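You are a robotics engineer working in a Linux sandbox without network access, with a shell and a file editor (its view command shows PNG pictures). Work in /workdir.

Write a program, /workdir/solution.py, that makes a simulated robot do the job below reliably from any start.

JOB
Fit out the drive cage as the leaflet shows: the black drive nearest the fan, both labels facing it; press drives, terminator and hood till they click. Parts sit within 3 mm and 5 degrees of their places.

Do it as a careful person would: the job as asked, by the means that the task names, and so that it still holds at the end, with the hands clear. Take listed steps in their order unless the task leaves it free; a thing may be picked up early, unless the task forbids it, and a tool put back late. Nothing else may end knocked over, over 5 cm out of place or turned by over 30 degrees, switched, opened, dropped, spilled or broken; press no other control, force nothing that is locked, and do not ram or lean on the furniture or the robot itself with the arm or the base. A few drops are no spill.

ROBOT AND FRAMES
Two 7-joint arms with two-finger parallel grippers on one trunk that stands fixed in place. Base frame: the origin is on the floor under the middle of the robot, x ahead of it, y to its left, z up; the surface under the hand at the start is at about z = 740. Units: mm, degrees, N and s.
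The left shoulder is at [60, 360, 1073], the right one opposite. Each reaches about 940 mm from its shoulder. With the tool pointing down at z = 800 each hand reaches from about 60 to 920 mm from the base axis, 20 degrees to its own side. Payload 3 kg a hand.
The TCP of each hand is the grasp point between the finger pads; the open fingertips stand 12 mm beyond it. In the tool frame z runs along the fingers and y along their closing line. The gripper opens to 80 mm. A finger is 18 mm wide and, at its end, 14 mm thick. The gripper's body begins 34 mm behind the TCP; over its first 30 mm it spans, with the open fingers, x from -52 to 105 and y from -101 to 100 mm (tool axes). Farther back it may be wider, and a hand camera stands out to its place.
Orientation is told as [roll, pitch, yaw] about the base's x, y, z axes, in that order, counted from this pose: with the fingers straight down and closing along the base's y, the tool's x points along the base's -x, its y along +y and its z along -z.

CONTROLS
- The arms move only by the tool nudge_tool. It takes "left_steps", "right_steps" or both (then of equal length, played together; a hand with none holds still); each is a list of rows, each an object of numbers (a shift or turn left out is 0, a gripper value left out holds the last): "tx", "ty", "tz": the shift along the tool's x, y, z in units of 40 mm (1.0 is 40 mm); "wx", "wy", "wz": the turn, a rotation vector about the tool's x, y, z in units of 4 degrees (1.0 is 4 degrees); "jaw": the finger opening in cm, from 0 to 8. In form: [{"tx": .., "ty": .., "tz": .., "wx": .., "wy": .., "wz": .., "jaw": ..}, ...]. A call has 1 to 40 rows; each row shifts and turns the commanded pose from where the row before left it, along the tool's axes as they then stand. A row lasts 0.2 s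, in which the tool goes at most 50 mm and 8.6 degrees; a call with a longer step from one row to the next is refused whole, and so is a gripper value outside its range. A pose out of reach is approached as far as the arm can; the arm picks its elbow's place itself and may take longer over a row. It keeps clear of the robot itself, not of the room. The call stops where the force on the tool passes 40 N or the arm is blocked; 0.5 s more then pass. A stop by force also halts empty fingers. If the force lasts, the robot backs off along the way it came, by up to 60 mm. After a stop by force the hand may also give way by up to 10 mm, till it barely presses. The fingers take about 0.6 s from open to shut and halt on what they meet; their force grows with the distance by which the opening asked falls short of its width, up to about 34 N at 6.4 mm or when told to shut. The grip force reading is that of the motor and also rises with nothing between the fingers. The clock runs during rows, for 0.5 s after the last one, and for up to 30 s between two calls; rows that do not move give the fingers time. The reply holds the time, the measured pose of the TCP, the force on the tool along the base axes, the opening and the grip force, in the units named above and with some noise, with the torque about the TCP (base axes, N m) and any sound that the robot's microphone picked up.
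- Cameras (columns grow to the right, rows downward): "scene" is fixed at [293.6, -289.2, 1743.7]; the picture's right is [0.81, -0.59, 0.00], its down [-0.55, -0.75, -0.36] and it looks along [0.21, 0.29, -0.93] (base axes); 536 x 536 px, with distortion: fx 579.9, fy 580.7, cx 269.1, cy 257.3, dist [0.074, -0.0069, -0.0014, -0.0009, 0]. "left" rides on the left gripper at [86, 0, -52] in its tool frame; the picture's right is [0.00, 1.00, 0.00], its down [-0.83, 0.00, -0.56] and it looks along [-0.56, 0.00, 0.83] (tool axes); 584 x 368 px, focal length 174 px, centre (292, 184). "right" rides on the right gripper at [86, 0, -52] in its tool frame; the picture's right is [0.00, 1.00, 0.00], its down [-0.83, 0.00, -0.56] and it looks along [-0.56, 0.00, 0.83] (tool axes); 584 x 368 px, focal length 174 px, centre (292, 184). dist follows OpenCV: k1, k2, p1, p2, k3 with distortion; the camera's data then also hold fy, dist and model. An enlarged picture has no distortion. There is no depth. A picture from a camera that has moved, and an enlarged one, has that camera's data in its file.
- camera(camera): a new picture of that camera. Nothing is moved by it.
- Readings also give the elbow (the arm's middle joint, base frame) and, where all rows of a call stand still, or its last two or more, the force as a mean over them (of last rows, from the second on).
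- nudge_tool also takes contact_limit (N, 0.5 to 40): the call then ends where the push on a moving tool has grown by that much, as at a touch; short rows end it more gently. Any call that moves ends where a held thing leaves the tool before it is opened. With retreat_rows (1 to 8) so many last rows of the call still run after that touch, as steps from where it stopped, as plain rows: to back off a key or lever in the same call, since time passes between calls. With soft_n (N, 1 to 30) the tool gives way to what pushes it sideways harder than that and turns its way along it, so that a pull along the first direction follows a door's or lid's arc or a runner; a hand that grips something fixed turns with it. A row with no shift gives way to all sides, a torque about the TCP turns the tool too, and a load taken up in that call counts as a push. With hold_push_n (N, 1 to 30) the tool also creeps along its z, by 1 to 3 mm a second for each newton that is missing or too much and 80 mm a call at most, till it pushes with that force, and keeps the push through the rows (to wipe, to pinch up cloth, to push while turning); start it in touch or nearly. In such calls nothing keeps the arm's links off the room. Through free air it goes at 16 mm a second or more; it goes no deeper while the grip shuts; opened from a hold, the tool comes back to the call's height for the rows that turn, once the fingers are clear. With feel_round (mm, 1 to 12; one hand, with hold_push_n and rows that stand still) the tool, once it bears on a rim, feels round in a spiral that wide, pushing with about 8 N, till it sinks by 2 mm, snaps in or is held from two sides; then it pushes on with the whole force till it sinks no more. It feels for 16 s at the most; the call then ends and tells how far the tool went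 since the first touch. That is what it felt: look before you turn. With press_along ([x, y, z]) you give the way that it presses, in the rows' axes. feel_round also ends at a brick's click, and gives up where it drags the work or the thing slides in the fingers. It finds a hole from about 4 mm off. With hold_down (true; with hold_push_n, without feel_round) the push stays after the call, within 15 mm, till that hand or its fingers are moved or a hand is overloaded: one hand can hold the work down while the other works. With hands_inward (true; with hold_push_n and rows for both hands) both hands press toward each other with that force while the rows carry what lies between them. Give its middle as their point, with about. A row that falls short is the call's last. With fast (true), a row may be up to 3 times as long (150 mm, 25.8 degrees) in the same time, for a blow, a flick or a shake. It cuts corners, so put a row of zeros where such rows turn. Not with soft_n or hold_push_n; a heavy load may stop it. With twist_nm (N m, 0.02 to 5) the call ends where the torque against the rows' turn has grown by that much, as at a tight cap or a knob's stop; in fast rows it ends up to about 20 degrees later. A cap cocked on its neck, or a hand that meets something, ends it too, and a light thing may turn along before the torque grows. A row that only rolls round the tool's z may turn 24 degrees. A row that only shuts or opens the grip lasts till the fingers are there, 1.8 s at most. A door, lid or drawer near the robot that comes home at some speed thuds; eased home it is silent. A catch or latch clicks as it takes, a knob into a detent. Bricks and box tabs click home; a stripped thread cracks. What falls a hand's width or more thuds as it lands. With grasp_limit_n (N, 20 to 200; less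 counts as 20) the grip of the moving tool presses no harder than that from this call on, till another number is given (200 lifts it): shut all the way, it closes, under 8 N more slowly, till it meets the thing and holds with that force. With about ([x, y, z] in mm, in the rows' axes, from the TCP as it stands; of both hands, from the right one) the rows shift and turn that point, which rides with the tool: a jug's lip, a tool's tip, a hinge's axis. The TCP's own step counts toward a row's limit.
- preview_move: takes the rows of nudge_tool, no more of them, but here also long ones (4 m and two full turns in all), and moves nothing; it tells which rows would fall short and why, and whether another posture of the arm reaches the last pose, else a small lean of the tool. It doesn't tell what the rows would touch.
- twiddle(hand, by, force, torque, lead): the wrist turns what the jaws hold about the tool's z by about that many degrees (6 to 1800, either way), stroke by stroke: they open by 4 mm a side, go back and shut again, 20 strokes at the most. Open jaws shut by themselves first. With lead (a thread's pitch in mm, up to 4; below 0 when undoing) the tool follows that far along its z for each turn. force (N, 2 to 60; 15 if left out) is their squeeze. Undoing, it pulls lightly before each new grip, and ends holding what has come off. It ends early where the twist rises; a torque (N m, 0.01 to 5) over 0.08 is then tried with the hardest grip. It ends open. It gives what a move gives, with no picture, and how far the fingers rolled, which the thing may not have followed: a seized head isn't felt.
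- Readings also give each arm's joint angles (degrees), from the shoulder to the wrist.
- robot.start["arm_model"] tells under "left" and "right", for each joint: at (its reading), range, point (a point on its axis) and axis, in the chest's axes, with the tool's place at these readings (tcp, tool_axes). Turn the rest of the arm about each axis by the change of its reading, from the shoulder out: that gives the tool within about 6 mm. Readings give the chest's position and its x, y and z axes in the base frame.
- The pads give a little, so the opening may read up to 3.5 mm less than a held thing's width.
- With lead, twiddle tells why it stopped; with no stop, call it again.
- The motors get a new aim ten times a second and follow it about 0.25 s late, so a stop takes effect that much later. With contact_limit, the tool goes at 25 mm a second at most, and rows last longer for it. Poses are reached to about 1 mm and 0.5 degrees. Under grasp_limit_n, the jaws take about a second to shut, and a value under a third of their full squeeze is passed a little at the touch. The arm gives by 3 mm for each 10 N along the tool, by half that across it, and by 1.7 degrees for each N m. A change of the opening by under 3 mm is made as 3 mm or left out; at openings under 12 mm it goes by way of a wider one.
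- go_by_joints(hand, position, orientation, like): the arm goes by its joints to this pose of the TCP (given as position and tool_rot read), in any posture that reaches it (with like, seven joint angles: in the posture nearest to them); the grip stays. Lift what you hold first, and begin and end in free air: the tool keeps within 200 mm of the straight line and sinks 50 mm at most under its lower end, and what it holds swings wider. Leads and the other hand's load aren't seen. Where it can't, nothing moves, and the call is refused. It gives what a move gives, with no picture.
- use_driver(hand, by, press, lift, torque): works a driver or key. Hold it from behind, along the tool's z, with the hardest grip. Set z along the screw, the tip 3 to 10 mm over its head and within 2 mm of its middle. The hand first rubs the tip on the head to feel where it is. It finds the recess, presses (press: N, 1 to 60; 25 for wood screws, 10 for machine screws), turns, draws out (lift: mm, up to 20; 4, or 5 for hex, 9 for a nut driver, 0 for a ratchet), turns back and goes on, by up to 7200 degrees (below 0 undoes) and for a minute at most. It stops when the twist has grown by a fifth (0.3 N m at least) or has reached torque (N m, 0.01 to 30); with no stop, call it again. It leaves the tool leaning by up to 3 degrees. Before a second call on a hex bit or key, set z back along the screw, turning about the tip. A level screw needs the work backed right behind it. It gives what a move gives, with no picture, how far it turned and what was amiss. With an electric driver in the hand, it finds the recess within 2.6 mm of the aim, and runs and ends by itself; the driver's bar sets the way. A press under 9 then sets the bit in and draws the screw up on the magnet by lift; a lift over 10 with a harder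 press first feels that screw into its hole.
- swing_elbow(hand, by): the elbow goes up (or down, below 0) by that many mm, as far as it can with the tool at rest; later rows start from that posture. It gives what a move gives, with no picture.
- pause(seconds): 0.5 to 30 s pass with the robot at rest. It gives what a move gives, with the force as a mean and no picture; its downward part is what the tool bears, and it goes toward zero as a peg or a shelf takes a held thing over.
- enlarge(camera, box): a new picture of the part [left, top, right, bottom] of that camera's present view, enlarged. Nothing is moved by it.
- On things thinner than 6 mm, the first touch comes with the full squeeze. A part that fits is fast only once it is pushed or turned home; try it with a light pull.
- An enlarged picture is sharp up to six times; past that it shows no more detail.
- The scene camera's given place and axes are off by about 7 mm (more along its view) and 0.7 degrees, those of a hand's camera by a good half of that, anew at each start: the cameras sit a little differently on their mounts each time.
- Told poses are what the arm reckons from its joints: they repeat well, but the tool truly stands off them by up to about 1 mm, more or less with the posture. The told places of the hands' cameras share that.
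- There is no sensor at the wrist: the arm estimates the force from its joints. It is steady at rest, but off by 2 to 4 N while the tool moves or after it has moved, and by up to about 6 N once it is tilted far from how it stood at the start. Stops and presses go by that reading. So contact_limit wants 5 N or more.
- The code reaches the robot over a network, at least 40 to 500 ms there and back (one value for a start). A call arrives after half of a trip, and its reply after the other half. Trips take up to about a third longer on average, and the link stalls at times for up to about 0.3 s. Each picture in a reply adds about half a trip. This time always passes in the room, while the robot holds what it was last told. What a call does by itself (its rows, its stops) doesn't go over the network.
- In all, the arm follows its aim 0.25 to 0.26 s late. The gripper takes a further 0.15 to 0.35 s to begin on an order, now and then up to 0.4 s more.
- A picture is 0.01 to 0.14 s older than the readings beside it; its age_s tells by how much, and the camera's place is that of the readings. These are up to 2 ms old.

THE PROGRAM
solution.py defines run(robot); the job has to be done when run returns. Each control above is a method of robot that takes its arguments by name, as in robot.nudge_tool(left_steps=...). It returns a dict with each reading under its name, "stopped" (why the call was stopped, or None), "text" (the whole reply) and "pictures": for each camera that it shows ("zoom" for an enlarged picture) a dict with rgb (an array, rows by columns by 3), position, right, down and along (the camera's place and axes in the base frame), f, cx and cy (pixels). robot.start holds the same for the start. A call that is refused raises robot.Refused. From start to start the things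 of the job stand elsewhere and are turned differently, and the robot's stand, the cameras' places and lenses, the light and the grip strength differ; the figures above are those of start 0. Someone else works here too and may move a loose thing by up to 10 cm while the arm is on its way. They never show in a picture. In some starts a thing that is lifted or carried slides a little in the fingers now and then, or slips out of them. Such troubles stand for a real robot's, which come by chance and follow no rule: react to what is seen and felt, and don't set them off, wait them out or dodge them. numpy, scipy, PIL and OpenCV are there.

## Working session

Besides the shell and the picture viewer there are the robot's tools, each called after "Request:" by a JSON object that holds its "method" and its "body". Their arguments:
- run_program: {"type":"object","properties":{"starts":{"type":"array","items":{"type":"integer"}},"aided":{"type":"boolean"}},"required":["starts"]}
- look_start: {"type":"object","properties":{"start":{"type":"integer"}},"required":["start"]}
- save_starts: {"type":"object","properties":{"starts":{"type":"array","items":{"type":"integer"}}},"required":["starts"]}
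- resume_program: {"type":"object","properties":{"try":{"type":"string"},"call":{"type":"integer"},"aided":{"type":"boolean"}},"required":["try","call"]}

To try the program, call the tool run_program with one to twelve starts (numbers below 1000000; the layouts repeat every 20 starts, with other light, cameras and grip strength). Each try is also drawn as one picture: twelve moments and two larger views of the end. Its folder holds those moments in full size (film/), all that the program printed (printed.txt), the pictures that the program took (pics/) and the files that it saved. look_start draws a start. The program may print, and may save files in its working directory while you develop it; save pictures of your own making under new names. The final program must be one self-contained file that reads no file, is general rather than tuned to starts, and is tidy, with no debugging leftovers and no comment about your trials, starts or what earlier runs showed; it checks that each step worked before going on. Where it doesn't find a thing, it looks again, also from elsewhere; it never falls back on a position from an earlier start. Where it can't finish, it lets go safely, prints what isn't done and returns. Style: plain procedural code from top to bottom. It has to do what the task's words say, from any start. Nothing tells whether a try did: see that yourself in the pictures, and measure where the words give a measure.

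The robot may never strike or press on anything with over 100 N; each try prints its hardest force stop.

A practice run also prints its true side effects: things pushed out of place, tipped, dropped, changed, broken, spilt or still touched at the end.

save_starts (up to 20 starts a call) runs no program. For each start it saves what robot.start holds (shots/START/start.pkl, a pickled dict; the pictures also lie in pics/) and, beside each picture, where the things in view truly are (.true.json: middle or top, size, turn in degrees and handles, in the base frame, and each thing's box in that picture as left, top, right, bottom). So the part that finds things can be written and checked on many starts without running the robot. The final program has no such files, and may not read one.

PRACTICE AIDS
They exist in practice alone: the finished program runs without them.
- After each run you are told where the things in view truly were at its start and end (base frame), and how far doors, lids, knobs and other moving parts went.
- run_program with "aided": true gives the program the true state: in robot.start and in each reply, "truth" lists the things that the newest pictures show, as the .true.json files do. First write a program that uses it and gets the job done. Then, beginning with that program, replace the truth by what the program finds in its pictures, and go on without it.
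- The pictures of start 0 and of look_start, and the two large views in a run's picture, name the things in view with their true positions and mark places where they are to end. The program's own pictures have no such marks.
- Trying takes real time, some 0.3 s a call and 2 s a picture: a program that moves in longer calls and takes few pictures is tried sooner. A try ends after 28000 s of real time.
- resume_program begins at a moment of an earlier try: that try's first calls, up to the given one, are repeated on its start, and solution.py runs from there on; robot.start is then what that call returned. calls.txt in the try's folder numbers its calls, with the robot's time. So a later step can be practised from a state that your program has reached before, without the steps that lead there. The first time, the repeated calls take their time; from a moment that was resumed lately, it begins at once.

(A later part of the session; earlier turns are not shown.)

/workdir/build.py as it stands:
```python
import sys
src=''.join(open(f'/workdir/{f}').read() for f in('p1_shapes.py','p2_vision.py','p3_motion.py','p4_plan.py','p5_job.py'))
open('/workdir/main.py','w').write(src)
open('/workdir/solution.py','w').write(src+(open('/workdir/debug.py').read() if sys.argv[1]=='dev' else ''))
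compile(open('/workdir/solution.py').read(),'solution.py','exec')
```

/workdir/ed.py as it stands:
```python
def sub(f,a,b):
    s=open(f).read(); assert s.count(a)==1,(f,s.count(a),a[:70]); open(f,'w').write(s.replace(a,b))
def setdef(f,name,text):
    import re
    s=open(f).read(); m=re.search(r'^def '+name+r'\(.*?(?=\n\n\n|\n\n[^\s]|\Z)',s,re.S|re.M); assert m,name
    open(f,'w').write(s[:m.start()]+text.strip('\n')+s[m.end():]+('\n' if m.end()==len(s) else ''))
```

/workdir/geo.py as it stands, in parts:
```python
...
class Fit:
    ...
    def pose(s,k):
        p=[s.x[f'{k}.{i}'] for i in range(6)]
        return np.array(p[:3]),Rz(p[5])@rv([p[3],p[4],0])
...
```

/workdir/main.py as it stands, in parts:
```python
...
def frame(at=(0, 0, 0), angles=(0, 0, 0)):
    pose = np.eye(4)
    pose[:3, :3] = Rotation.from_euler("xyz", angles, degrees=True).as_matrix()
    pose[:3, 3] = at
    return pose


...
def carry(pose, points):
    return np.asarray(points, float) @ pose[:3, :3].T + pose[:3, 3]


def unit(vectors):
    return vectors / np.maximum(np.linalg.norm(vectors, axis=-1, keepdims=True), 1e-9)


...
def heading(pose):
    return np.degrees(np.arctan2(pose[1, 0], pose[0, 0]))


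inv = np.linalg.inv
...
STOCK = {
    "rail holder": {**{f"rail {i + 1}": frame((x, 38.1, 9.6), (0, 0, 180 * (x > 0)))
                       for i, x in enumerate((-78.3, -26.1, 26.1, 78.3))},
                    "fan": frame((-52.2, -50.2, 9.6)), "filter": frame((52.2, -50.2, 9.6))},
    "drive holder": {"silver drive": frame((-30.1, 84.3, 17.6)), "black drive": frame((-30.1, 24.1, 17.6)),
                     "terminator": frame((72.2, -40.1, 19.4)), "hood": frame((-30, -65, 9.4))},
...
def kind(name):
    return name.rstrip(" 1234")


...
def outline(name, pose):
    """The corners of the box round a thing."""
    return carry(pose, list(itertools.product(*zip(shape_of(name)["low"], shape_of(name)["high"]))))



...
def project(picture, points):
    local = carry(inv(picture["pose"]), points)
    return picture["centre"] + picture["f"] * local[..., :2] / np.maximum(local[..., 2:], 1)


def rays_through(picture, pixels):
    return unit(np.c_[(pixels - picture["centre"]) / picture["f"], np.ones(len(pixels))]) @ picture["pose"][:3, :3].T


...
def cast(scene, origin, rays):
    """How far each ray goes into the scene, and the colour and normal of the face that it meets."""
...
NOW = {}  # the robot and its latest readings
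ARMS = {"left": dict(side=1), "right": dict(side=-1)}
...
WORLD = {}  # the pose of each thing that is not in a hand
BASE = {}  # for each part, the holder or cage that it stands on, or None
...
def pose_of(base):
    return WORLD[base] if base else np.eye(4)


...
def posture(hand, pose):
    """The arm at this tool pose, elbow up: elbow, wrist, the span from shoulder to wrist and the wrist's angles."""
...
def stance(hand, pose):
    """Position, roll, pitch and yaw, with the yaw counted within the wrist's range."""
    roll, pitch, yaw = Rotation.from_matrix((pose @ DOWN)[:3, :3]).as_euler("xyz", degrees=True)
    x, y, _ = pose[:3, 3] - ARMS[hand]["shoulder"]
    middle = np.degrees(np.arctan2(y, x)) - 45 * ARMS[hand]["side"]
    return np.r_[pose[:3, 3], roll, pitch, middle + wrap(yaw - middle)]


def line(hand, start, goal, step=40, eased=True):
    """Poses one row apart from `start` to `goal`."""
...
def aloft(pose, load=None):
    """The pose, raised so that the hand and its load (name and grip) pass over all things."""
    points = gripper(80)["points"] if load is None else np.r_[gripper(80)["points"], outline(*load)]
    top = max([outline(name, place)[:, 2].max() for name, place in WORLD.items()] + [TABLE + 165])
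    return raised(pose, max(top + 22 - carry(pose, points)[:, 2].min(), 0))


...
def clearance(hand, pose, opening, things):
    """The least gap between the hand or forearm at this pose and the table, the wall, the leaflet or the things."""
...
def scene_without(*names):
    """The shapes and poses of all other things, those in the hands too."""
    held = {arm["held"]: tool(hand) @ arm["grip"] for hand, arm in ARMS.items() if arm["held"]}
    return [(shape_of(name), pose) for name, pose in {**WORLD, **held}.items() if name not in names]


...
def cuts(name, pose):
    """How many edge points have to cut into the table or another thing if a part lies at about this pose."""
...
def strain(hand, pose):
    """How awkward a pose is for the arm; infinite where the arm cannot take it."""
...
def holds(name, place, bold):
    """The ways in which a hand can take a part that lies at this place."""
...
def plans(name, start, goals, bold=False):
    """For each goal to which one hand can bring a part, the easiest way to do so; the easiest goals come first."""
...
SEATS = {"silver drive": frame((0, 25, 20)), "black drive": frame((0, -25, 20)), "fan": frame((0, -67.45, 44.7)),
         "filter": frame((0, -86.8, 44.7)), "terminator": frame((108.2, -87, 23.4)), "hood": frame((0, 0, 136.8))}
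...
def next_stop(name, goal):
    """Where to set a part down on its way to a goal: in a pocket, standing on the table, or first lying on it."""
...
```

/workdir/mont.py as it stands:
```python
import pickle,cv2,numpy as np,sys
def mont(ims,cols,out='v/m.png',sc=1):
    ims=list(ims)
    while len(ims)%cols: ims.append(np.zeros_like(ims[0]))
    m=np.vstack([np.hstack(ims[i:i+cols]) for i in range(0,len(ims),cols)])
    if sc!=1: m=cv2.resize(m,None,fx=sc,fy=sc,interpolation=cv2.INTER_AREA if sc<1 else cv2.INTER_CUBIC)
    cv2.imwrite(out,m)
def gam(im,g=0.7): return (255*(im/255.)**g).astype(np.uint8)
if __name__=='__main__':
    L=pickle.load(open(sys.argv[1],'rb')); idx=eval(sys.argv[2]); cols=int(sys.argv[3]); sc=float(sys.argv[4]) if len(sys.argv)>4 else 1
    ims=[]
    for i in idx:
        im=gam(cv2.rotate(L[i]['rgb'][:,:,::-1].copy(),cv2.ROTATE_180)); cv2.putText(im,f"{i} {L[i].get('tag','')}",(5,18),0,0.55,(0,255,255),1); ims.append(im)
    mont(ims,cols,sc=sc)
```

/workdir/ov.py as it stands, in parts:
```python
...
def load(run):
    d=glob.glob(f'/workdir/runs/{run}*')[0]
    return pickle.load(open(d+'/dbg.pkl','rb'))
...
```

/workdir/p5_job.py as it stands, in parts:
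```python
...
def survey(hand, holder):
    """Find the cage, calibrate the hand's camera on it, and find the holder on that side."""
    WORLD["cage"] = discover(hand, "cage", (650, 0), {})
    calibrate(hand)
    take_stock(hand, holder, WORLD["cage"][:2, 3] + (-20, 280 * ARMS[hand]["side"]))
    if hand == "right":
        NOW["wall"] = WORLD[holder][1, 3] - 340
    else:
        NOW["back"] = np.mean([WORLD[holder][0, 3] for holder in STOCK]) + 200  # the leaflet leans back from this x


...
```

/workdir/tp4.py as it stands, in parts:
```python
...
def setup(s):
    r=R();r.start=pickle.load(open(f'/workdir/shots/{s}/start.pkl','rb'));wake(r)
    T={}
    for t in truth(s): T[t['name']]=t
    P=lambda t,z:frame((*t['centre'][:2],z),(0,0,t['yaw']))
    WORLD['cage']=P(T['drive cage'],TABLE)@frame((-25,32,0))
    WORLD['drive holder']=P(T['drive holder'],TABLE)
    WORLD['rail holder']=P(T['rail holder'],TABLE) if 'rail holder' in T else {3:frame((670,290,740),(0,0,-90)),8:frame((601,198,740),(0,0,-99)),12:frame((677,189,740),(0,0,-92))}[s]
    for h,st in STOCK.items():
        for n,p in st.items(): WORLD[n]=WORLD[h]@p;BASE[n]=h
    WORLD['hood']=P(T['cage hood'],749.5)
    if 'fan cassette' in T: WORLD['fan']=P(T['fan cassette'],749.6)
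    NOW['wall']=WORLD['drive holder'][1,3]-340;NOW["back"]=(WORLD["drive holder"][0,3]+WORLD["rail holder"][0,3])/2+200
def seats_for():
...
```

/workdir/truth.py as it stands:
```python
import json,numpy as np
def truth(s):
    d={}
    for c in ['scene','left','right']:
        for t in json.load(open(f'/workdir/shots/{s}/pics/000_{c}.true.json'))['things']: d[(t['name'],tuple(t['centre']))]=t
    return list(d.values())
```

```bash
cd /workdir && cat > d1.py <<'E'
from tp4 import *
import sys
np.set_printoptions(precision=1,suppress=True,linewidth=200)
setup(0)
print(NOW['back'],WORLD['cage'][:3,3],heading(WORLD['cage']))
for n in ('silver drive','terminator'):
    g=WORLD['cage']@SEATS[n]
    for w in holds(n,WORLD[n],False):
        hand=w['hand'];pose=g@inv(w['grip'])
        x, y, _ = pose[:3, 3] - ARMS[hand]["shoulder"]
        upright = 45 - ARMS[hand]["side"] * (stance(hand, pose)[5] - np.degrees(np.arctan2(y, x)))
        p=posture(hand,pose)
        print(n,hand,stance(hand,pose),round(p[2]),np.array(p[3]),round(upright),strain(hand,pose),strain(hand,aloft(pose,(n,w['grip']))),clearance(hand,pose,round(w['width']+12),{}))
E
python3 d1.py
```

```text
765.0 [ 588.2 -103.9  740. ] 69.0
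silver drive right [564.8 -94.9 901.7   0.   -5.  249. ] 498 [  4.3  49.8 142.3] 266 inf inf 149.0
silver drive right [564.8 -94.9 901.    0.   -0.  249. ] 483 [  0.   44.2 138.7] 266 inf inf 149.0
silver drive right [564.8 -94.9 901.7   0.    5.  249. ] 470 [  5.3  39.1 134.1] 266 inf inf 149.0
silver drive right [564.8 -94.9 902.4   0.   10.  249. ] 458 [ 11.9  34.4 128.2] 266 inf inf 149.0
silver drive right [564.8 -94.9 902.9   0.   15.  249. ] 448 [ 20.2  30.2 120.8] 266 inf inf 148.9999999999999
terminator right [708.2 -34.  783.4   0.   -0.   69. ] 643 [  0.   48.5 -42.3] 87 0.0 0.0 4.223787279865348
terminator right [708.2 -34.  784.1   0.    5.   69. ] 656 [  4.1  54.9 -39.2] 87 0.0 0.0 2.470190291217591
terminator right [708.2 -34.  784.8   0.   10.   69. ] 669 [  7.4  61.7 -36.9] 87 0.09510151863050717 0.16757802163710692 0.588239355959189
terminator right [708.2 -34.  785.3   0.   15.   69. ] 684 [ 10.3  68.9 -35.3] 87 0.614014277487384 0.813589136452275 -1.4077427429395186
terminator right [708.2 -34.  785.3   0.  -15.  159. ] 680 [  11.5   67.3 -140.3] 177 inf inf -15.6012464758835
terminator right [708.2 -34.  784.1   0.   -5.  159. ] 654 [   4.5   54.3 -135.8] 177 inf inf -0.8434215310736306
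terminator right [708.2 -34.  783.4   0.   -0.  159. ] 643 [   0.    48.5 -132.3] 177 inf inf 7.248388359678302
terminator right [708.2 -34.  784.1   0.    5.  159. ] 632 [   5.4   43.2 -127.8] 177 inf inf 16.644414279909086
```

```bash
cd /workdir && sed -i 's/upright = 45 - ARMS\[hand\]\["side"\]/upright = 45 + ARMS[hand]["side"]/' p4_plan.py && python3 build.py dev && cat > d2.py <<'E'
from tp4 import *
np.set_printoptions(precision=0,suppress=True,linewidth=200)
for s in range(20):
    setup(s)
    T={t['name']:t for t in truth(s)}
    lf=[t for n,t in T.items() if 'leaf' in n]
    print(s,round(NOW['back']),WORLD['cage'][:2,3],round(heading(WORLD['cage'])),(WORLD['cage']@SEATS['terminator'])[:2,3],[(np.array(t['centre']),t['size'],t['yaw']) for t in lf])
print(list(T))
E
python3 d2.py; (OMP_NUM_THREADS=1 python3 tp4.py "range(10)" > o1.txt & OMP_NUM_THREADS=1 python3 tp4.py "range(10,20)" > o2.txt; wait; cat o1.txt o2.txt)
```

```text
0 765 [ 588. -104.] 69 [708. -34.] [(array([898.,  25., 873.]), [420.0, 193.0, 265.0], -92.0)]
1 866 [706. -57.] -91 [ 618. -163.] []
2 862 [722. -71.] -84 [ 647. -187.] []
3 882 [689.  14.] 74 [803.  94.] []
4 756 [ 607. -152.] -163 [ 478. -101.] []
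5 918 [ 741. -108.] -12 [ 829. -215.] []
6 747 [584. -30.] -7 [ 681. -130.] [(array([897., -48., 873.]), [420.0, 193.0, 265.0], -89.0)]
7 776 [616. -22.] -99 [ 513. -116.] [(array([920., -82., 873.]), [420.0, 193.0, 265.0], -93.0)]
8 801 [678. -41.] -78 [ 616. -165.] []
9 762 [630. -29.] 158 [562.  92.] [(array([915., 122., 873.]), [420.0, 193.0, 265.0], -91.0)]
10 818 [657.  98.] -101 [551.   9.] []
11 804 [653. -57.] 8 [ 772. -128.] []
12 868 [ 696. -127.] 119 [720.   9.] []
13 753 [555.  28.] 94 [634. 142.] []
14 758 [594. -97.] 164 [514.  17.] []
15 768 [577.  66.] -19 [651. -51.] []
16 720 [545. -76.] 122 [562.  62.] [(array([874., -47., 873.]), [420.0, 193.0, 265.0], -91.0)]
17 716 [576. -52.] -98 [ 475. -147.] [(array([851., -72., 873.]), [420.0, 193.0, 265.0], -81.0)]
18 758 [622. -63.] 156 [558.  60.] []
19 847 [ 673. -124.] 104 [731.   2.] []
['drive cage', 'guide rail', 'fan cassette', 'dust filter', 'silver disk drive', 'black disk drive', 'terminator', 'cage hood', 'drive holder', 'rail holder']
 0 l 0.0 l 0.0 l 0.0 r 0.0 r 1.1 r 1.2 r 0.4 r 0.0 via[('r', [52.0, -50.0])] 0.3 r 0.0  9 s
 1 l 0.0 l 1.0 l 1.6 r 2.3 r 0.5 r 0.0 l 0.0 l 0.0 r 0.0 r 0.0  5 s
 2 l 0.4 l 1.6 r 2.6 r 1.4 r 1.1 r 0.0 l 0.1 l 0.0 r 0.0 r 0.0  5 s
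 3 l 0.3 l 0.0 l 0.0 l 0.8 r 1.7 r 2.8 l 1.7 l 2.8 via[('r', [66.0, -50.0])] 5.2 r 0.0  6 s
 4 l 0.0 l 0.5 r 0.0 r 0.0 r 0.0 r 0.0 l 0.0 l 0.0 r 0.0 r 0.0  6 s
 5 l 2.6 l 3.7 r 4.6 r 2.7 r 1.6 r 0.0 r 3.6 r 0.4 r 1.8 r 0.0  4 s
 6 l 0.0 l 0.0 l 0.0 l 0.0 r 0.0 r 0.0 l 0.9 r 0.0 r 0.0 r 0.0  5 s
 7 l 0.0 l 0.0 l 0.0 l 0.0 r 0.0 r 0.0 l 0.0 l 0.0 r 0.0 r 0.0  5 s
 8 l 0.0 l 0.0 l 1.1 r 0.4 r 0.0 r 0.0 l 0.0 l 0.0 r 0.0 r 0.0  5 s
 9 l 0.5 l 1.0 l 0.0 l 0.0 r 0.0 r 0.0 l 0.0 l 0.0 r 0.0 r 0.0  4 s
10 l 0.0 l 0.0 l 0.0 l 0.0 r 1.5 r 0.4 l 0.0 l 0.0 r 0.0 r 0.2  5 s
11 l 0.7 l 0.0 l 0.0 r 0.0 r 0.0 r 0.0 r 0.5 r 0.0 via[]100.0 r 0.0  10 s
12 l 0.7 l 1.8 r 5.0 r 2.7 r 0.1 r 0.1 via[('r', [55.0, -75.0])] 0.3 r 1.9 r 0.9 r 0.0  5 s
13 l 0.0 l 0.0 l 0.0 l 0.0 r 2.0 r 2.2 l 0.0 l 0.0 via[('r', [66.0, -50.0])] 1.0 r 0.0  6 s
14 l 0.2 l 0.0 r 0.5 r 0.0 r 0.0 r 0.0 l 0.0 l 0.0 r 0.0 r 0.0  5 s
15 l 0.0 l 0.0 l 0.0 l 0.0 r 0.0 r 0.0 l 0.0 r 1.0 r 0.0 r 0.0  5 s
16 l 0.0 l 0.0 l 0.0 r 0.0 r 0.5 r 0.5 l 0.0 l 0.0 r 1.4 r 0.0  5 s
17 l 0.0 l 0.0 l 0.0 l 0.0 r 0.0 r 0.0 l 0.0 l 0.0 r 0.0 r 0.0  6 s
18 l 1.2 l 0.5 l 0.0 r 0.0 r 0.0 r 0.0 l 0.0 l 0.0 r 0.0 r 0.0  5 s
19 l 0.1 l 1.0 r 3.8 r 1.3 r 1.3 r 1.3 via[('r', [55.0, -75.0])] 0.0 r 0.2 r 2.8 r 0.0  5 s
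```

```bash
cd /workdir && ls runs | tail -60 | tr '\n' ' '; cat > d2.py <<'E'
from tp4 import *
import glob,re
np.set_printoptions(precision=0,suppress=True,linewidth=200)
got={}
for d in sorted(glob.glob('runs/0[12]*/dbg.pkl'),reverse=True):
    s=int(re.findall(r'\d+',d.split('/')[1])[-1])%20
    if s in got: continue
    try: D=pickle.load(open(d,'rb'))
    except Exception: continue
    for p in D['pics'].values():
        for t in p.get('truth') or []:
            if 'leaf' in t['name']: got[s]=t
for s in range(20):
    setup(s);t=got.get(s)
    if t:
        c=t.get('centre');P=frame(c,(0,0,t['yaw']));ft=carry(P,[(-210,-96.5,0),(210,-96.5,0)])
        print(s,round(NOW['back']),'cagemax',outline('cage',WORLD['cage'])[:,0].max().round(),'holders',max(outline(h,WORLD[h])[:,0].max() for h in STOCK).round(),'foot',ft[:,:2].ravel())
E
python3 d2.py
```

```text
007_start15 007_start2 007_start3 007_start5 007_start7 008_start0 009_start17 010_start0 010_start17 011_start0 012_start0 013_start0 013_start12 013_start5 013_start7 014_start0 015_start0 015_start12 015_start15 015_start19 015_start5 015_start7 016_start21 016_start22 016_start23 016_start24 016_start26 016_start27 016_start28 016_start29 016_start31 016_start32 016_start33 016_start39 017_start33 018_start33 019_start40 019_start41 019_start42 019_start43 019_start45 019_start46 019_start50 019_start53 019_start54 019_start55 020_start60 020_start61 020_start62 020_start63 020_start64 020_start65 020_start66 020_start68 020_start69 020_start71 020_start73 020_start76 021_start45 022_start45 0 765 cagemax 750.0 holders 702.0 foot [ 809.  238.  794. -182.]
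1 866 cagemax 765.0 holders 807.0 foot [ 895.  212.  961. -203.]
2 862 cagemax 793.0 holders 790.0 foot [ 932.  -16.  910. -436.]
3 882 cagemax 843.0 holders 826.0 foot [ 927.  242.  876. -175.]
4 756 cagemax 705.0 holders 692.0 foot [ 877.  156.  740. -241.]
5 918 cagemax 885.0 holders 857.0 foot [ 989.   74.  930. -342.]
6 747 cagemax 725.0 holders 676.0 foot [ 797.  160.  804. -260.]
7 776 cagemax 685.0 holders 715.0 foot [ 835.  133.  813. -287.]
8 801 cagemax 762.0 holders 726.0 foot [ 871.  107.  886. -313.]
9 762 cagemax 754.0 holders 700.0 foot [822. 334. 815. -86.]
10 818 cagemax 729.0 holders 769.0 foot [ 853.  235.  868. -185.]
11 804 cagemax 803.0 holders 729.0 foot [ 891.   93.  832. -323.]
12 868 cagemax 843.0 holders 790.0 foot [ 894.  172.  974. -241.]
13 753 cagemax 681.0 holders 705.0 foot [864. 342. 791. -72.]
14 758 cagemax 709.0 holders 697.0 foot [ 769.   45.  878. -361.]
15 768 cagemax 723.0 holders 717.0 foot [ 771.  154.  844. -260.]
16 720 cagemax 693.0 holders 657.0 foot [ 781.  165.  774. -255.]
17 716 cagemax 644.0 holders 662.0 foot [ 723.  120.  789. -295.]
19 847 cagemax 811.0 holders 787.0 foot [ 942.   44.  883. -372.]
```

```bash
cd /workdir && python3 - <<'E'
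from ed import *
sub('p5_job.py','''        NOW["back"] = np.mean([WORLD[holder][0, 3] for holder in STOCK]) + 200  # the leaflet leans back from this x
''','''        NOW["back"] = max(np.mean([WORLD[holder][0, 3] for holder in STOCK]) + 200,
                          outline("cage", WORLD["cage"])[:, 0].max() + 40)  # the leaflet leans back from this x
''')
sub('tp4.py','''NOW["back"]=(WORLD["drive holder"][0,3]+WORLD["rail holder"][0,3])/2+200''','''NOW["back"]=max((WORLD["drive holder"][0,3]+WORLD["rail holder"][0,3])/2+200,outline("cage",WORLD["cage"])[:,0].max()+40)''')
E
python3 build.py dev; python3 tp4.py "[3,5,11,12]"; cat lost.py | head -40; cat c3.py; python3 - <<'E'
import pickle
L=pickle.load(open('/workdir/lost.pkl','rb'));print(len(L),L[0].keys())
a=pickle.load(open('/workdir/found_a.pkl','rb'));print(type(a),len(a),list(a.items())[0] if isinstance(a,dict) else a[0])
E
```

```text
 3 l 0.3 l 0.0 l 0.0 l 0.8 r 1.7 r 2.8 l 1.7 l 2.8 via[('r', [66.0, -50.0])] 5.2 r 0.0  6 s
 5 l 2.6 l 3.7 r 4.6 r 2.7 r 1.6 r 0.0 r 3.6 r 0.4 r 1.8 r 0.0  4 s
11 l 0.7 l 0.0 l 0.0 r 0.0 r 0.0 r 0.0 r 0.5 r 0.0 r 0.1 r 0.0  5 s
12 l 0.7 l 1.8 r 5.0 r 2.7 r 0.1 r 0.1 via[('r', [55.0, -75.0])] 0.3 r 1.9 r 0.9 r 0.0  5 s
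from ov import *
TN={'rail':'guide rail','fan':'fan cassette','filter':'dust filter','terminator':'terminator','hood':'cage hood','black drive':'black disk drive','silver drive':'silver disk drive'}
def cases():
    out=[]
    for d in sorted(glob.glob('/workdir/runs/019*')):
        run=d.split('/')[-1];D=load(run);dropped=[]
        for F in D['fits']:
            if F['who']!='lost': continue
            k=kind(F['name']);T={tuple(t['centre']):t for n in F['pics'][::-1] for t in D['pics'][n]['truth'] if t['name']==TN[k]}
            known=[carry(p,(0,0,73)) for n,p in F['world'].items() if kind(n)==k and n!=F['name']]+[c for kk,c in dropped if kk==k]
            ts=[t for c,t in T.items() if all(np.linalg.norm(np.subtract(c,q))>12 for q in known)] if k=='rail' else list(T.values())
            t=ts[0] if ts else None
            if t: dropped.append((k,np.array(t['centre'])))
            out.append(dict(F,run=run,t=t,P={n:D['pics'][n] for n in F['pics']}))
    return out
if __name__=='__main__':
    C=cases();pickle.dump(C,open('lost.pkl','wb'));print(len(C))
    for out,kinds in (('v/a.png',['rail','terminator']),('v/b.png',['fan','filter','hood']),('v/c.png',['black drive','silver drive'])):
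        ims=[]
        for k in kinds:
            for i,c in enumerate(C):
                if kind(c['name'])!=k: continue
                t=c['t'];P=pic(dict(pics=c['P']),c['pics'][0]);ctr=np.array(t['centre'] if t else c['pose'][:3,3])
                px=project(P,ctr[None])[0];r=P['f']*105/np.linalg.norm(ctr-P['pose'][:3,3])
                M=np.array([[-100/r,0,100+px[0]*100/r],[0,-100/r,100+px[1]*100/r]])
                im=cv2.warpAffine(gam(P['rgb'][:,:,::-1].copy()),M,(200,200),flags=cv2.INTER_CUBIC)
                cv2.putText(im,f"{i} {k[:4]} "+(f"t{t['tilt']} {t['foot_top_z'][0]-740:.0f}-{t['foot_top_z'][1]-740:.0f}" if t else '?'),(3,14),0,.45,(0,255,255),1);ims.append(im)
        mont(ims,8,out)
from ov import *
from loc import *
import time
C=pickle.load(open('lost.pkl','rb'))
try: old={**pickle.load(open('found_a.pkl','rb')),**pickle.load(open('found_b.pkl','rb'))}
except: old={}
extra={};out={}
for i in eval(sys.argv[1]):
    c=C[i];k=kind(c['name']);t=c['t']
    if not t or t['centre'][2]<700: continue
    P=[pic(dict(pics=c['P']),n) for n in c['pics']]
    WORLD.clear();WORLD.update({n:p for n,p in c['world'].items() if n!=c['name']});WORLD.update(extra.setdefault(c['run'],{}))
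    for a in ARMS.values(): a['held']=None
    sc=scene_without()
    t0=time.time();dbg={};S=SHAPES[k];mid=(S['low']+S['high'])/2
    R=locate(k,P,sc,np.r_[c['pose'][:2,3],740],350,4,dbg=dbg)
    t1=time.time();G=[]
    for a in ((0,0,0),(90,0,0),(-90,0,0),(0,90,0),(0,-90,0)):
        if 'drive' not in k and k!='filter' : break
        rest=frame(angles=a)@frame(-mid);J=joined([(S,rest)])
        G+=[g@rest for g in search(J,TABLE+4-J['low'][2],P[0],c['pose'][:3,3],250,2)]
    t2=time.time()
    F=[fit(S,p,P,sc,(5,5,5,*[400/np.linalg.norm(S['high']-mid)]*3)) for p in [p for p,s in R]+G+[c['goal']]]
    j=np.argmax([f[1]-.2*(not has_room(c['name'],f[0])) for f in F]);p,sh=F[j]
    turns=[(0,0,0),(180,0,0),(0,180,0),(0,0,180)]
    F2=[fit(S,p@frame(mid,a)@frame(-mid),P,sc,(3,3,3,*[250/np.linalg.norm(S['high']-mid)]*3)) for a in turns]
    p2,sh2=max(F2,key=lambda f:f[1])
    e=lambda p:f"{np.linalg.norm(carry(p,mid)-t['centre']):.0f}/t{np.degrees(np.arccos(p[2,2])):.0f}"
    ok=np.linalg.norm(carry(p2,mid)-t['centre'])<7
    print(i,k[:6],'t',t['tilt'],'|',' '.join(f"{e(p)}/{s:.2f}" for p,s in R[:2]),'|',j if j<len(F)-1 else 'G',e(p),'%.2f'%sh,'|',e(p2),'%.2f'%sh2,'' if has_room(c['name'],p2) else 'noroom','' if ok else 'XXX',flush=True)
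    if ok: out[i]=p2
    if ok or i in old: extra[c['run']][c['name']]=p2 if ok else old[i]
pickle.dump({**{i:p for i,p in old.items() if i in eval(sys.argv[1])},**out},open(f'found_{sys.argv[2]}.pkl','wb'))
78 dict_keys(['who', 'name', 'guess', 'pose', 'share', 'pics', 'scene', 'world', 'goal', 'base', 'wall', 'hand', 'run', 't', 'P'])
<class 'dict'> 26 (5, array([[-7.76293000e-01, -3.30009356e-01, -5.37087519e-01,
         4.88702268e+02],
       [-5.60270898e-01, -2.92787789e-02,  8.27791806e-01,
         2.22577531e+02],
       [-2.88904307e-01,  9.43523491e-01, -1.62165727e-01,
         7.74517052e+02],
       [ 0.00000000e+00,  0.00000000e+00,  0.00000000e+00,
         1.00000000e+00]]))
```

```bash
cd /workdir && cat > tr.py <<'E'
from tp4 import *
import re,sys
np.set_printoptions(precision=0,suppress=True,linewidth=200)
C=pickle.load(open('lost.pkl','rb'))
F={**pickle.load(open('found_a.pkl','rb')),**pickle.load(open('found_b.pkl','rb'))}
def case(i):
    c=C[i];setup(int(c['run'].split('start')[1])%20)
    WORLD.clear();WORLD.update(c['world']);BASE.update(c['base']);n=c['name'];WORLD[n]=F[i];BASE[n]=None
    return n,c['goal']
def desc(n,p):
    return f"z{p[2,:3]*10} at{outline(n,p).mean(0)-(0,0,740)}"
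if __name__=='__main__':
  for i in sorted(F)[int(sys.argv[1])::2]:
    if len(sys.argv)>2 and not eval(sys.argv[2],dict(i=i,k=kind(C[i]['name']))): continue
    n,g=case(i);t0=time.time();out=f"{i} {n} {desc(n,WORLD[n])} cuts{cuts(n,WORLD[n])}: "
    try:
        for _ in range(4):
            st=next_stop(n,g)
            tgt=g if st is None else pose_of(st[0])@st[1]
            w=next((w for bold in (False,True) for w in plans(n,WORLD[n],[tgt],bold)),None)
            lean=lambda p:np.degrees(np.arccos(-(p@inv(w['grip']))[2,2])).round()
            out+=f"[{w['hand'][0]} w{w['width']} c{w['cost']:.1f} lean{lean(WORLD[n]):.0f}>{lean(tgt):.0f} -> {'cage' if st is None else st[0] or ('table '+str((tgt[2,:3]).round().astype(int)))}] "
            WORLD[n]=tgt
            if st is None: break
            BASE[n]=st[0]
    except Trouble as e: out+='XXX'
    print(out,round(time.time()-t0),'s',flush=True)
E
(OMP_NUM_THREADS=1 timeout 570 python3 tr.py 0 > o1.txt 2>&1 & OMP_NUM_THREADS=1 timeout 570 python3 tr.py 1 > o2.txt 2>&1; wait; sort -n o1.txt o2.txt)
```

```text
1 rail 3 z[-0.  0. 10.] at[587. -45.  93.] cuts64: [l w4 c0.1 lean3>0 -> cage]  1 s
5 fan z[-3.  9. -2.] at[461. 265.  26.] cuts0: [r w29.4 c1.2 lean17>5 -> table [0 1 0]] [r w29.4 c8.5 lean40>50 -> table [0 0 1]] [l w29.4 c0.8 lean5>5 -> cage]  12 s
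6 filter z[-0.  0. 10.] at[ 669. -134.   96.] cuts86: [r w29.6 c0.0 lean1>0 -> cage]  0 s
8 hood z[-1.  0. 10.] at[ 586. -107.  168.] cuts0: [l w11.7 c0.1 lean4>0 -> cage]  1 s
9 rail 1 z[-3.  0. 10.] at[691.  23.  71.] cuts0: [l w33 c2.6 lean0>15 -> rail holder] [l w4 c0.0 lean0>0 -> cage]  16 s
10 rail 2 z[-10.   1.  -1.] at[774.  84.   3.] cuts0: XXX 4 s
11 rail 3 z[10. -3.  0.] at[569.  39.   8.] cuts0: XXX 10 s
14 black drive z[-0.  0. 10.] at[683. -55.  91.] cuts11: [r w26 c0.0 lean1>0 -> cage]  0 s
15 fan z[-7. -8.  0.] at[673. 231.  43.] cuts0: XXX 1 s
16 filter z[  0. -10.   3.] at[602.  79.  29.] cuts0: [l w29.6 c9.4 lean40>35 -> cage]  0 s
17 terminator z[-0.  0. 10.] at[ 638. -389.   30.] cuts0: [r w47.4 c0.0 lean0>0 -> cage]  0 s
18 hood z[-1. -1. 10.] at[ 564. -290.   35.] cuts0: [r w11.7 c0.2 lean6>0 -> cage]  0 s
19 rail 2 z[-9.  0. -4.] at[712. 270.  27.] cuts0: [l w33 c10.4 lean53>60 -> rail holder] [l w4 c1.6 lean15>15 -> cage]  6 s
21 rail 4 z[-10.  -0.  -0.] at[ 707. -206.    9.] cuts0: XXX 5 s
23 black drive z[-2. 10. -2.] at[ 626. -235.   34.] cuts4: XXX 0 s
25 filter z[ -0. -10.   0.] at[515. -45.   3.] cuts0: [l w29.6 c8.9 lean44>45 -> table [0 0 1]] [l w29.6 c0.0 lean0>0 -> cage]  4 s
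26 terminator z[-0. -0. 10.] at[ 627. -129.   27.] cuts0: [r w47.4 c13.0 lean34>35 -> drive holder] [r w47.4 c0.5 lean0>0 -> cage]  6 s
27 hood z[ 0. -3. 10.] at[ 614. -205.   74.] cuts0: [r w56.7 c1.6 lean11>5 -> cage]  0 s
28 rail 1 z[-3.  0. 10.] at[733.  81.  80.] cuts5: [l w4 c3.0 lean16>5 -> rail holder] [l w4 c0.3 lean0>0 -> cage]  17 s
29 rail 2 z[-10.  -0.   1.] at[716. 147.  19.] cuts0: XXX 17 s
30 rail 3 z[ 2.  0. 10.] at[651. -12.  94.] cuts2: [r w4 c0.4 lean9>0 -> cage]  1 s
31 rail 4 z[ 0. -0. 10.] at[699. -43.  94.] cuts16: [r w4 c0.0 lean1>0 -> cage]  1 s
33 black drive z[0. 8. 6.] at[ 703. -137.   54.] cuts0: [r w26 c4.8 lean56>5 -> drive holder] [r w26 c0.8 lean5>5 -> cage]  0 s
34 fan z[  0. -10.   0.] at[521. 167.  12.] cuts0: [r w29.4 c11.3 lean25>65 -> rail holder] [l w29.4 c1.2 lean10>10 -> cage]  2 s
35 filter z[ 0. 10. -2.] at[714. 134.  29.] cuts0: XXX 4 s
36 terminator z[10. -0. -0.] at[ 582. -114.   10.] cuts0: XXX 4 s
38 rail 2 z[-10.   0.  -0.] at[ 560. -248.   -1.] cuts29: XXX 6 s
41 black drive z[ 2. 10. -3.] at[ 835. -273.   58.] cuts0: XXX 0 s
42 fan z[ -2. -10.  -2.] at[595. 217.  23.] cuts0: [l w29.4 c16.2 lean37>65 -> table [0 0 1]] [l w29.4 c0.0 lean0>0 -> rail holder] [r w29.4 c0.0 lean0>0 -> cage]  9 s
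44 rail 2 z[ 0.  0. 10.] at[638. -11.  93.] cuts0: [l w4 c0.0 lean0>0 -> cage]  1 s
45 rail 3 z[ 0.  0. 10.] at[531. -48.  94.] cuts69: [r w4 c0.1 lean1>0 -> cage]  1 s
46 rail 4 z[ 0. -0. 10.] at[566. 162.  82.] cuts0: [l w4 c0.0 lean0>0 -> cage]  1 s
49 fan z[  0. -10.  -1.] at[417. 323.  16.] cuts0: [r w29.4 c10.7 lean52>45 -> table [0 0 1]] [l w29.4 c0.0 lean0>0 -> cage]  4 s
50 filter z[ 0. -2. 10.] at[534.  88.  49.] cuts0: XXX 7 s
51 terminator z[-0.  0. 10.] at[ 511. -359.   32.] cuts0: [r w47.4 c0.0 lean1>0 -> cage]  0 s
52 hood z[ -0.  -0. -10.] at[401. -43.  27.] cuts0: XXX 13 s
53 black drive z[-8.  0. -6.] at[ 666. -229.   95.] cuts0: [r w26 c12.7 lean60>65 -> drive holder] [r w26 c2.8 lean0>0 -> cage]  9 s
54 fan z[-0. -9.  3.] at[693. 219.  34.] cuts0: [l w29.4 c5.1 lean16>55 -> rail holder] [l w29.4 c0.0 lean0>0 -> cage]  1 s
56 hood z[ -0.  -0. -10.] at[ 458. -131.   27.] cuts0: XXX 9 s
57 rail 2 z[1. 4. 9.] at[565.   5.  85.] cuts2: XXX 54 s
58 rail 4 z[ 0. -9.  4.] at[545. 224.  47.] cuts0: [l w4 c5.1 lean9>55 -> rail holder] [l w4 c0.0 lean0>0 -> cage]  12 s
59 black drive z[-0. 10.  0.] at[ 594. -135.   62.] cuts0: XXX 0 s
60 fan z[-0.  0. 10.] at[623.  32.  95.] cuts82: [l w29.4 c0.0 lean1>0 -> cage]  0 s
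62 terminator z[ 2. -0. 10.] at[476. 296.  45.] cuts0: [l w47.4 c0.6 lean9>5 -> cage]  0 s
63 hood z[-10.  -0.   1.] at[530. -56. 111.] cuts0: [r w11.7 c8.3 lean44>40 -> drive holder] [r w56.7 c1.0 lean0>0 -> cage]  3 s
64 rail 2 z[ 3. -3.  9.] at[583. -81.  84.] cuts0: XXX 47 s
65 rail 3 z[-10.  -0.  -0.] at[547. 229.  13.] cuts0: [l w26.8 c12.5 lean50>40 -> rail holder] [r w4 c0.7 lean5>5 -> cage]  8 s
66 rail 4 z[-10.   0.   0.] at[684. 143.   2.] cuts0: [l w33 c3.0 lean6>5 -> table [-1  0  0]] [l w33 c8.7 lean45>45 -> rail holder] [r w4 c0.0 lean0>0 -> cage]  32 s
67 silver drive z[2. 9. 2.] at[ 490. -208.   36.] cuts26: XXX 0 s
69 fan z[ 0. -0. 10.] at[499. 246.  61.] cuts0: [l w29.4 c0.1 lean1>0 -> cage]  0 s
70 filter z[ -0. -10.  -0.] at[692.  27.  11.] cuts0: XXX 2 s
71 terminator z[ 0. -0. 10.] at[ 524. -286.   30.] cuts38: [r w16 c0.4 lean1>0 -> rail holder] [l w47.4 c0.0 lean0>0 -> cage]  5 s
72 hood z[-0. -0. 10.] at[594. -96. 164.] cuts58: [l w11.7 c0.0 lean0>0 -> cage]  1 s
74 fan z[-0.  4. -9.] at[554.   4. 135.] cuts0: XXX 7 s
75 filter z[  1. -10.  -0.] at[456.  41.   8.] cuts0: XXX 2 s
```

```bash
cd /workdir && grep -H -i "slip" runs/01[3-8]*/printed.txt runs/020*/printed.txt | cut -c1-200; for r in 020_start66 020_start69; do grep -n -B6 -A3 "TROUBLE" runs/$r/log.txt | head -24 | cut -c1-330; done
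```

```text
runs/013_start7/printed.txt:the silver drive slipped out of the fingers; trying again
runs/015_start12/printed.txt:the hood slipped out of the fingers; trying again
runs/015_start7/printed.txt:the rail 4 slipped out of the fingers; trying again
runs/016_start23/printed.txt:the terminator slipped out of the fingers; trying again
runs/016_start26/printed.txt:the rail 2 slipped out of the fingers; trying again
runs/016_start26/printed.txt:the hood slipped out of the fingers; trying again
runs/016_start28/printed.txt:the black drive slipped out of the fingers; trying again
runs/016_start29/printed.txt:the rail 2 slipped out of the fingers; trying again
runs/020_start66/printed.txt:the rail 3 slipped out of the fingers; trying again
runs/020_start69/printed.txt:the rail 1 slipped out of the fingers; trying again
84-[ 93   166] install =========== rail 3
85-[ 97   173]   fit#54 base_stands rail holder pic33 f=334 share=0.79 d= [-0.28  0.06  0.4  -0.01  0.04 -0.03]
86-[ 98   173]   fit#55 part_stands rail pic34 f=564 share=0.72 d= [ 0.13 -0.36  0.02  0.   -0.06  0.15]
87-[ 98   173]   fit#56 part_stands rail pic34 f=564 share=0.72 d= [ 0.05  1.61  1.82  0.55 -0.11  0.29]
88-[103   184]   pick -> ('left', 'w', 3.4, 'F', [0.5, -0.1, -0.1], array([ -2.  ,  -0.41, 141.19,   0.  ,  -0.1 , -90.  ]), 'sag', 0, [0, 9, 16, 129, -4, 42, 8])
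89-[104   188]   nudge left 20  F [1.7, 0.3, 1.4] w 0.0 z 1070.1 !!stopped in row 17 (left hand): the held thing left the tool; the commanded pose is now the measured one {'heard': 'thud'}
90:[104   188] TROUBLE in insert the rail 3 slipped out of the fingers
91:[104   188] TROUBLE in install the rail 3 slipped out of the fingers
92-[104   188] seek rail 3
93-[108   192]   best_match -> ('rail', 13, array([525.42, -49.86, 754.34,  -1.38,  -3.46,  -7.24]), 0.21)
94-[112   199]   best_match -> ('rail', 13, array([631.74,  10.  , 748.02,   2.77,  -2.74, -96.65]), 0.29)
95-[116   206]   best_match -> ('rail', 13, array([539.22,  13.07, 736.62,   0.93,  -2.59,  13.97]), 0.31)
96-[120   212]   best_match -> ('rail', 13, array([523.32, -50.73, 755.74,  -1.32,  -2.64,  -6.09]), 0.23)
97:[120   212] TROUBLE in seek the rail 3 was not found
98-[122   219] end real 214 clicks 0
41-[ 48    79] install =========== rail 1
42-[ 51    85]   fit#26 base_stands rail holder pic23 f=342 share=0.80 d= [ 0.36 -0.67 -0.21  0.   -0.01  0.03]
43-[ 52    85]   fit#27 part_stands rail pic24 f=590 share=0.72 d= [-0.44  0.66  0.01 -0.   -0.03 -0.41]
44-[ 52    85]   fit#28 part_stands rail pic24 f=590 share=0.73 d= [-0.46 -0.06  0.6  -0.41 -0.08 -0.43]
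45-[ 57    97]   pick -> ('left', 'w', 3.2, 'F', [0.7, -0.6, -0.7], array([ -2.  ,   0.42, 141.4 ,   0.  ,  -0.11,  90.  ]), 'sag', 0, [0, 8, -2, 131, 1, 42, 4])
46-[ 58   100]   nudge left 24  F [-0.4, -0.4, -0.4] w 0.0 z 1068.2 !!stopped in row 11 (left hand): the held thing left the tool; the commanded pose is now the measured one {'heard': 'thud'}
47:[ 58   100] TROUBLE in insert the rail 1 slipped out of the fingers
48:[ 58   100] TROUBLE in install the rail 1 slipped out of the fingers
49-[ 58   100] seek rail 1
50-[ 60   102]   best_match -> ('rail', 13, array([ 600.62,  261.38,  741.57,   -1.43,   -2.44, -105.59]), 0.34)
51-[ 62   106]   best_match -> ('rail', 13, array([ 593.11,  272.61,  740.16,   -1.79,    0.61, -107.84]), 0.19)
52-[ 64   112]   best_match -> ('rail', 13, array([614.56, 276.61, 732.78,   5.93,   4.88, -90.32]), 0.54)
53-[ 65   112]   fit#29 seek rail pic28 f=868 share=0.51 d= [ 0.16 -1.65 -1.56  2.06  0.51  5.94]
54-[ 67   116]   best_match -> ('rail', 13, array([ 601.43,  263.64,  738.05,    2.08,   -1.5 , -100.92]), 0.52)
55-[ 68   116]   fit#30 seek rail pic30 f=868 share=0.42 d= [ 2.8   0.82 -0.76  0.87 -2.05 -0.74]
56:[ 68   116] TROUBLE in seek the rail 1 was not found
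57-[ 70   123] end real 129 clicks 0
```

```bash
cd /workdir && for r in 013_start7 015_start12 015_start7 016_start23 016_start26 016_start28 016_start29; do echo "## $r"; cat runs/$r/printed.txt | cut -c1-150; grep -n -B3 "TROUBLE.*slipped" runs/$r/log.txt | grep -v "in install" | cut -c1-230; done; ls -d runs/01[3-8]* runs/020* | wc -l
```

```text
## 013_start7
the silver drive slipped out of the fingers; trying again
no arm can bring the silver drive to its place; trying again
no arm can bring the silver drive to its place; trying again
Giving up: no arm can bring the silver drive to its place.
Not done: silver drive, black drive, fan, filter, terminator, hood.
real s 267 pics 48 clicks 0
134-[141   251]   fit#78 part_stands silver drive pic48 f=363 share=0.94 d= [-0.14  0.75  0.55  0.06 -0.15  0.05]
135-[146   259]   jaws -> (26.0, [0.6, 1.3, -0.3], 898.9)
136-[147   262]   nudge right 20 15 F [0.8, 1.3, -0.2] w 0.0 z 935.3 !!stopped in row 16 (right hand): the held thing left the tool; the commanded pose is now the measured one 
137:[147   262] TROUBLE in pick the silver drive slipped out of the fingers
## 015_start12
the hood slipped out of the fingers; trying again
The cage is fitted out.
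real s 664 pics 96 clicks 4
298-[358   662]   fit#180 part_stands hood pic88 f=381 share=0.77 d= [-0.28  0.14 -0.49  0.62 -1.    0.13]
299-[366   675]   pick -> ('right', 'w', 12.9, 'F', [0.1, 2.3, -1.9], array([ 0.08,  0.  , 49.82,  0.  ,  0.39,  0.  ]), 'sag', 3, [30, 17, -24, 137, 14, 28, 14])
300-[367   677]   nudge right 27  F [2.6, 1.8, -1.9] w 0.0 z 968.9 !!stopped in row 6 (right hand): the held thing left the tool; the commanded pose is now the measured one {'heard': 'thud'}
301:[367   677] TROUBLE in insert the hood slipped out of the fingers
## 015_start7
the rail 4 slipped out of the fingers; trying again
the rail 4 could not be lined up; trying again
the rail 4 was not found; trying again
Giving up: the rail 4 was not found.
Not done: rail 4, silver drive, black drive, fan, filter, terminator, hood.
real s 339 pics 79 clicks 0
109-[125   203]   fit#66 part_stands rail pic43 f=587 share=0.61 d= [ 0.59 -0.21  2.12 -0.18 -0.23  0.46]
110-[133   217]   pick -> ('left', 'w', 3.6, 'F', [0.9, -0.1, -1.6], array([ -2.  ,   0.1 , 140.99,   0.  ,   0.29, -90.  ]), 'sag', 0, [9, 16, 11, 119, -4, 46, 23])
111-[134   221]   nudge left 15  F [0.4, -2.1, -0.5] w 0.0 z 1068.7 !!stopped in row 15 (left hand): the held thing left the tool; the commanded pose is now the measured one {'heard': 'thud'}
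112:[134   221] TROUBLE in insert the rail 4 slipped out of the fingers
## 016_start23
the terminator slipped out of the fingers; trying again
the left arm did not arrive (out of reach); trying again
the left arm did not arrive (out of reach); trying again
Giving up: the left arm did not arrive (out of reach).
Not done: terminator, hood.
real s 836 pics 85 clicks 2
249-[268   532]   fit#150 part_stands terminator pic68 f=682 share=0.80 d= [-0.42 -0.79  0.53 -0.05  1.63  0.29]
250-[276   546]   pick -> ('right', 'w', 15.7, 'F', [0.8, 1.2, 0.8], array([  0.  ,  -0.03,  22.55,  -0.  , -15.31,  90.  ]), 'sag', 4, [-13, 29, 15, 125, -25, 14, 17])
251-[277   551]   nudge right 23  F [-0.4, -1.0, 0.9] w 0.0 z 959.3 !!stopped in row 23 (right hand): the held thing left the tool; the commanded pose is now the measured one {'heard': 'thud'}
252:[277   551] TROUBLE in insert the terminator slipped out of the fingers
## 016_start26
the rail 2 slipped out of the fingers; trying again
the hood slipped out of the fingers; trying again
The cage is fitted out.
real s 720 pics 87 clicks 4
74-[ 86   142]   fit#50 base_stands cage pic31 f=316 share=0.70 d= [-0.37 -0.01  0.21  0.03 -0.02  0.02]
75-[ 86   142]   align -> (array([ -0.1 ,  -0.37, 131.08,  -0.2 ,   0.05,  -0.22]), 'sag', 2, [19, 28, 17, 86, -9, 67, -60])
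76-[ 87   147]   nudge left 40 7 F [1.2, -1.5, 2.3] w 0.0 z 956.5 !!stopped in row 22 (left hand): the held thing left the tool; the commanded pose is now the measured one 
77:[ 87   147] TROUBLE in sink the rail 2 slipped out of the fingers
78:[ 87   147] TROUBLE in insert the rail 2 slipped out of the fingers
--
296-[332   599]   fit#174 part_stands hood pic79 f=380 share=0.69 d= [ 0.34  0.2  -0.06  0.23  0.22 -0.04]
297-[338   611]   pick -> ('right', 'w', 12.8, 'F', [0.5, 1.5, -1.5], array([  0.6 ,  -0.  ,  49.17,   0.  ,   0.23, 180.  ]), 'sag', 3, [-26, 11, 36, 149, -18, 23, -63])
298-[339   613]   nudge right 20  F [0.8, 0.8, -0.6] w 0.0 z 978.4 !!stopped in row 7 (right hand): the held thing left the tool; the commanded pose is now the measured one {'heard': 'thud'}
299:[339   613] TROUBLE in insert the hood slipped out of the fingers
## 016_start28
the black drive slipped out of the fingers; trying again
The cage is fitted out.
real s 724 pics 83 clicks 4
170-[184   333]   fit#102 part_stands black drive pic52 f=367 share=0.84 d= [-0.41  0.33  0.03 -0.    0.01  0.06]
171-[184   333]   fit#103 part_stands black drive pic52 f=367 share=0.81 d= [-0.18  0.35  0.33  0.01 -0.05  0.06]
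172-[190   344]   nudge right 20 15 F [-0.4, -0.6, 0.8] w 0.0 z 925.1 !!stopped in row 12 (right hand): the held thing left the tool; the commanded pose is now the measured one 
173:[190   344] TROUBLE in pick the black drive slipped out of the fingers
## 016_start29
the rail 2 slipped out of the fingers; trying again
Giving up: the rail 2 was not found.
Not done: rail 2, rail 3, rail 4, silver drive, black drive, fan, filter, terminator, hood.
real s 178 pics 33 clicks 0
65-[ 74   124]   fit#42 part_stands rail pic29 f=576 share=0.68 d= [-0.12 -0.55  1.11 -0.37  0.02 -0.25]
66-[ 82   138]   pick -> ('left', 'w', 3.2, 'F', [-0.1, -0.8, -1.6], array([ -2.  ,   0.06, 140.99,   0.  ,  -0.1 ,  90.  ]), 'sag', 0, [6, 8, -1, 130, 0, 42, 11])
67-[ 83   143]   nudge left 24  F [-0.1, 0.9, -1.5] w 0.0 z 1069.2 !!stopped in row 23 (left hand): the held thing left the tool; the commanded pose is now the measured one {'heard': 'thud'}
68:[ 83   143] TROUBLE in insert the rail 2 slipped out of the fingers
37
```

```bash
cd /workdir && cat > tv4.py <<'E'
from tr import *
from ov import mont
def topview(n,extra=(),title='',size=400,half=220,ctr=None):
    c=outline(n,WORLD[n]).mean(0) if ctr is None else ctr
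    eye=np.r_[c[:2],740+900]+(-150,0,0)
    z=unit(np.r_[c[:2],760]-eye);x=np.array([0,-1.,0]);y=np.cross(z,x)
    pose=np.eye(4);pose[:3,:3]=np.c_[x,y,z];pose[:3,3]=eye
    P=dict(pose=pose,f=size/2/half*900,centre=np.array([size/2]*2))
    px=np.argwhere(np.ones((size,size)))[:,::-1]*1.
    rays=rays_through(P,px);sc=scene_without()+list(extra)
    face=np.concatenate([cast(sc,eye,r)[1] for r in np.array_split(rays,20)])
    im=face[:,:3]*(.65+.35*face[:,3:]@unit(np.array([-.4,.3,.85]))[:,None]);im[np.isnan(im)]=215
    im=im.reshape(size,size,3)[:,:,::-1].clip(0,255).astype(np.uint8).copy()
    a,b=project(P,[(NOW['back'],-600,740),(NOW['back'],600,740)]).astype(int);cv2.line(im,tuple(map(int,a)),tuple(map(int,b)),(0,0,255),1)
    for p in project(P,outline(n,WORLD[n])): cv2.circle(im,tuple(map(int,p)),2,(0,255,255),-1)
    cv2.putText(im,title,(3,14),0,.5,(0,0,200),1);return im
if __name__=='__main__':
    ims=[]
    for i in eval(sys.argv[2]):
        n,g=case(i);ims.append(topview(n,title=f'{i} {n} holds {len(list(holds(n,WORLD[n],True)))}'))
    mont(ims,4,'v/m.png')
E
python3 tv4.py 0 "[10,11,21,29,57,64,36,35,50,70,75,15]"
```

```text
(no output)
```

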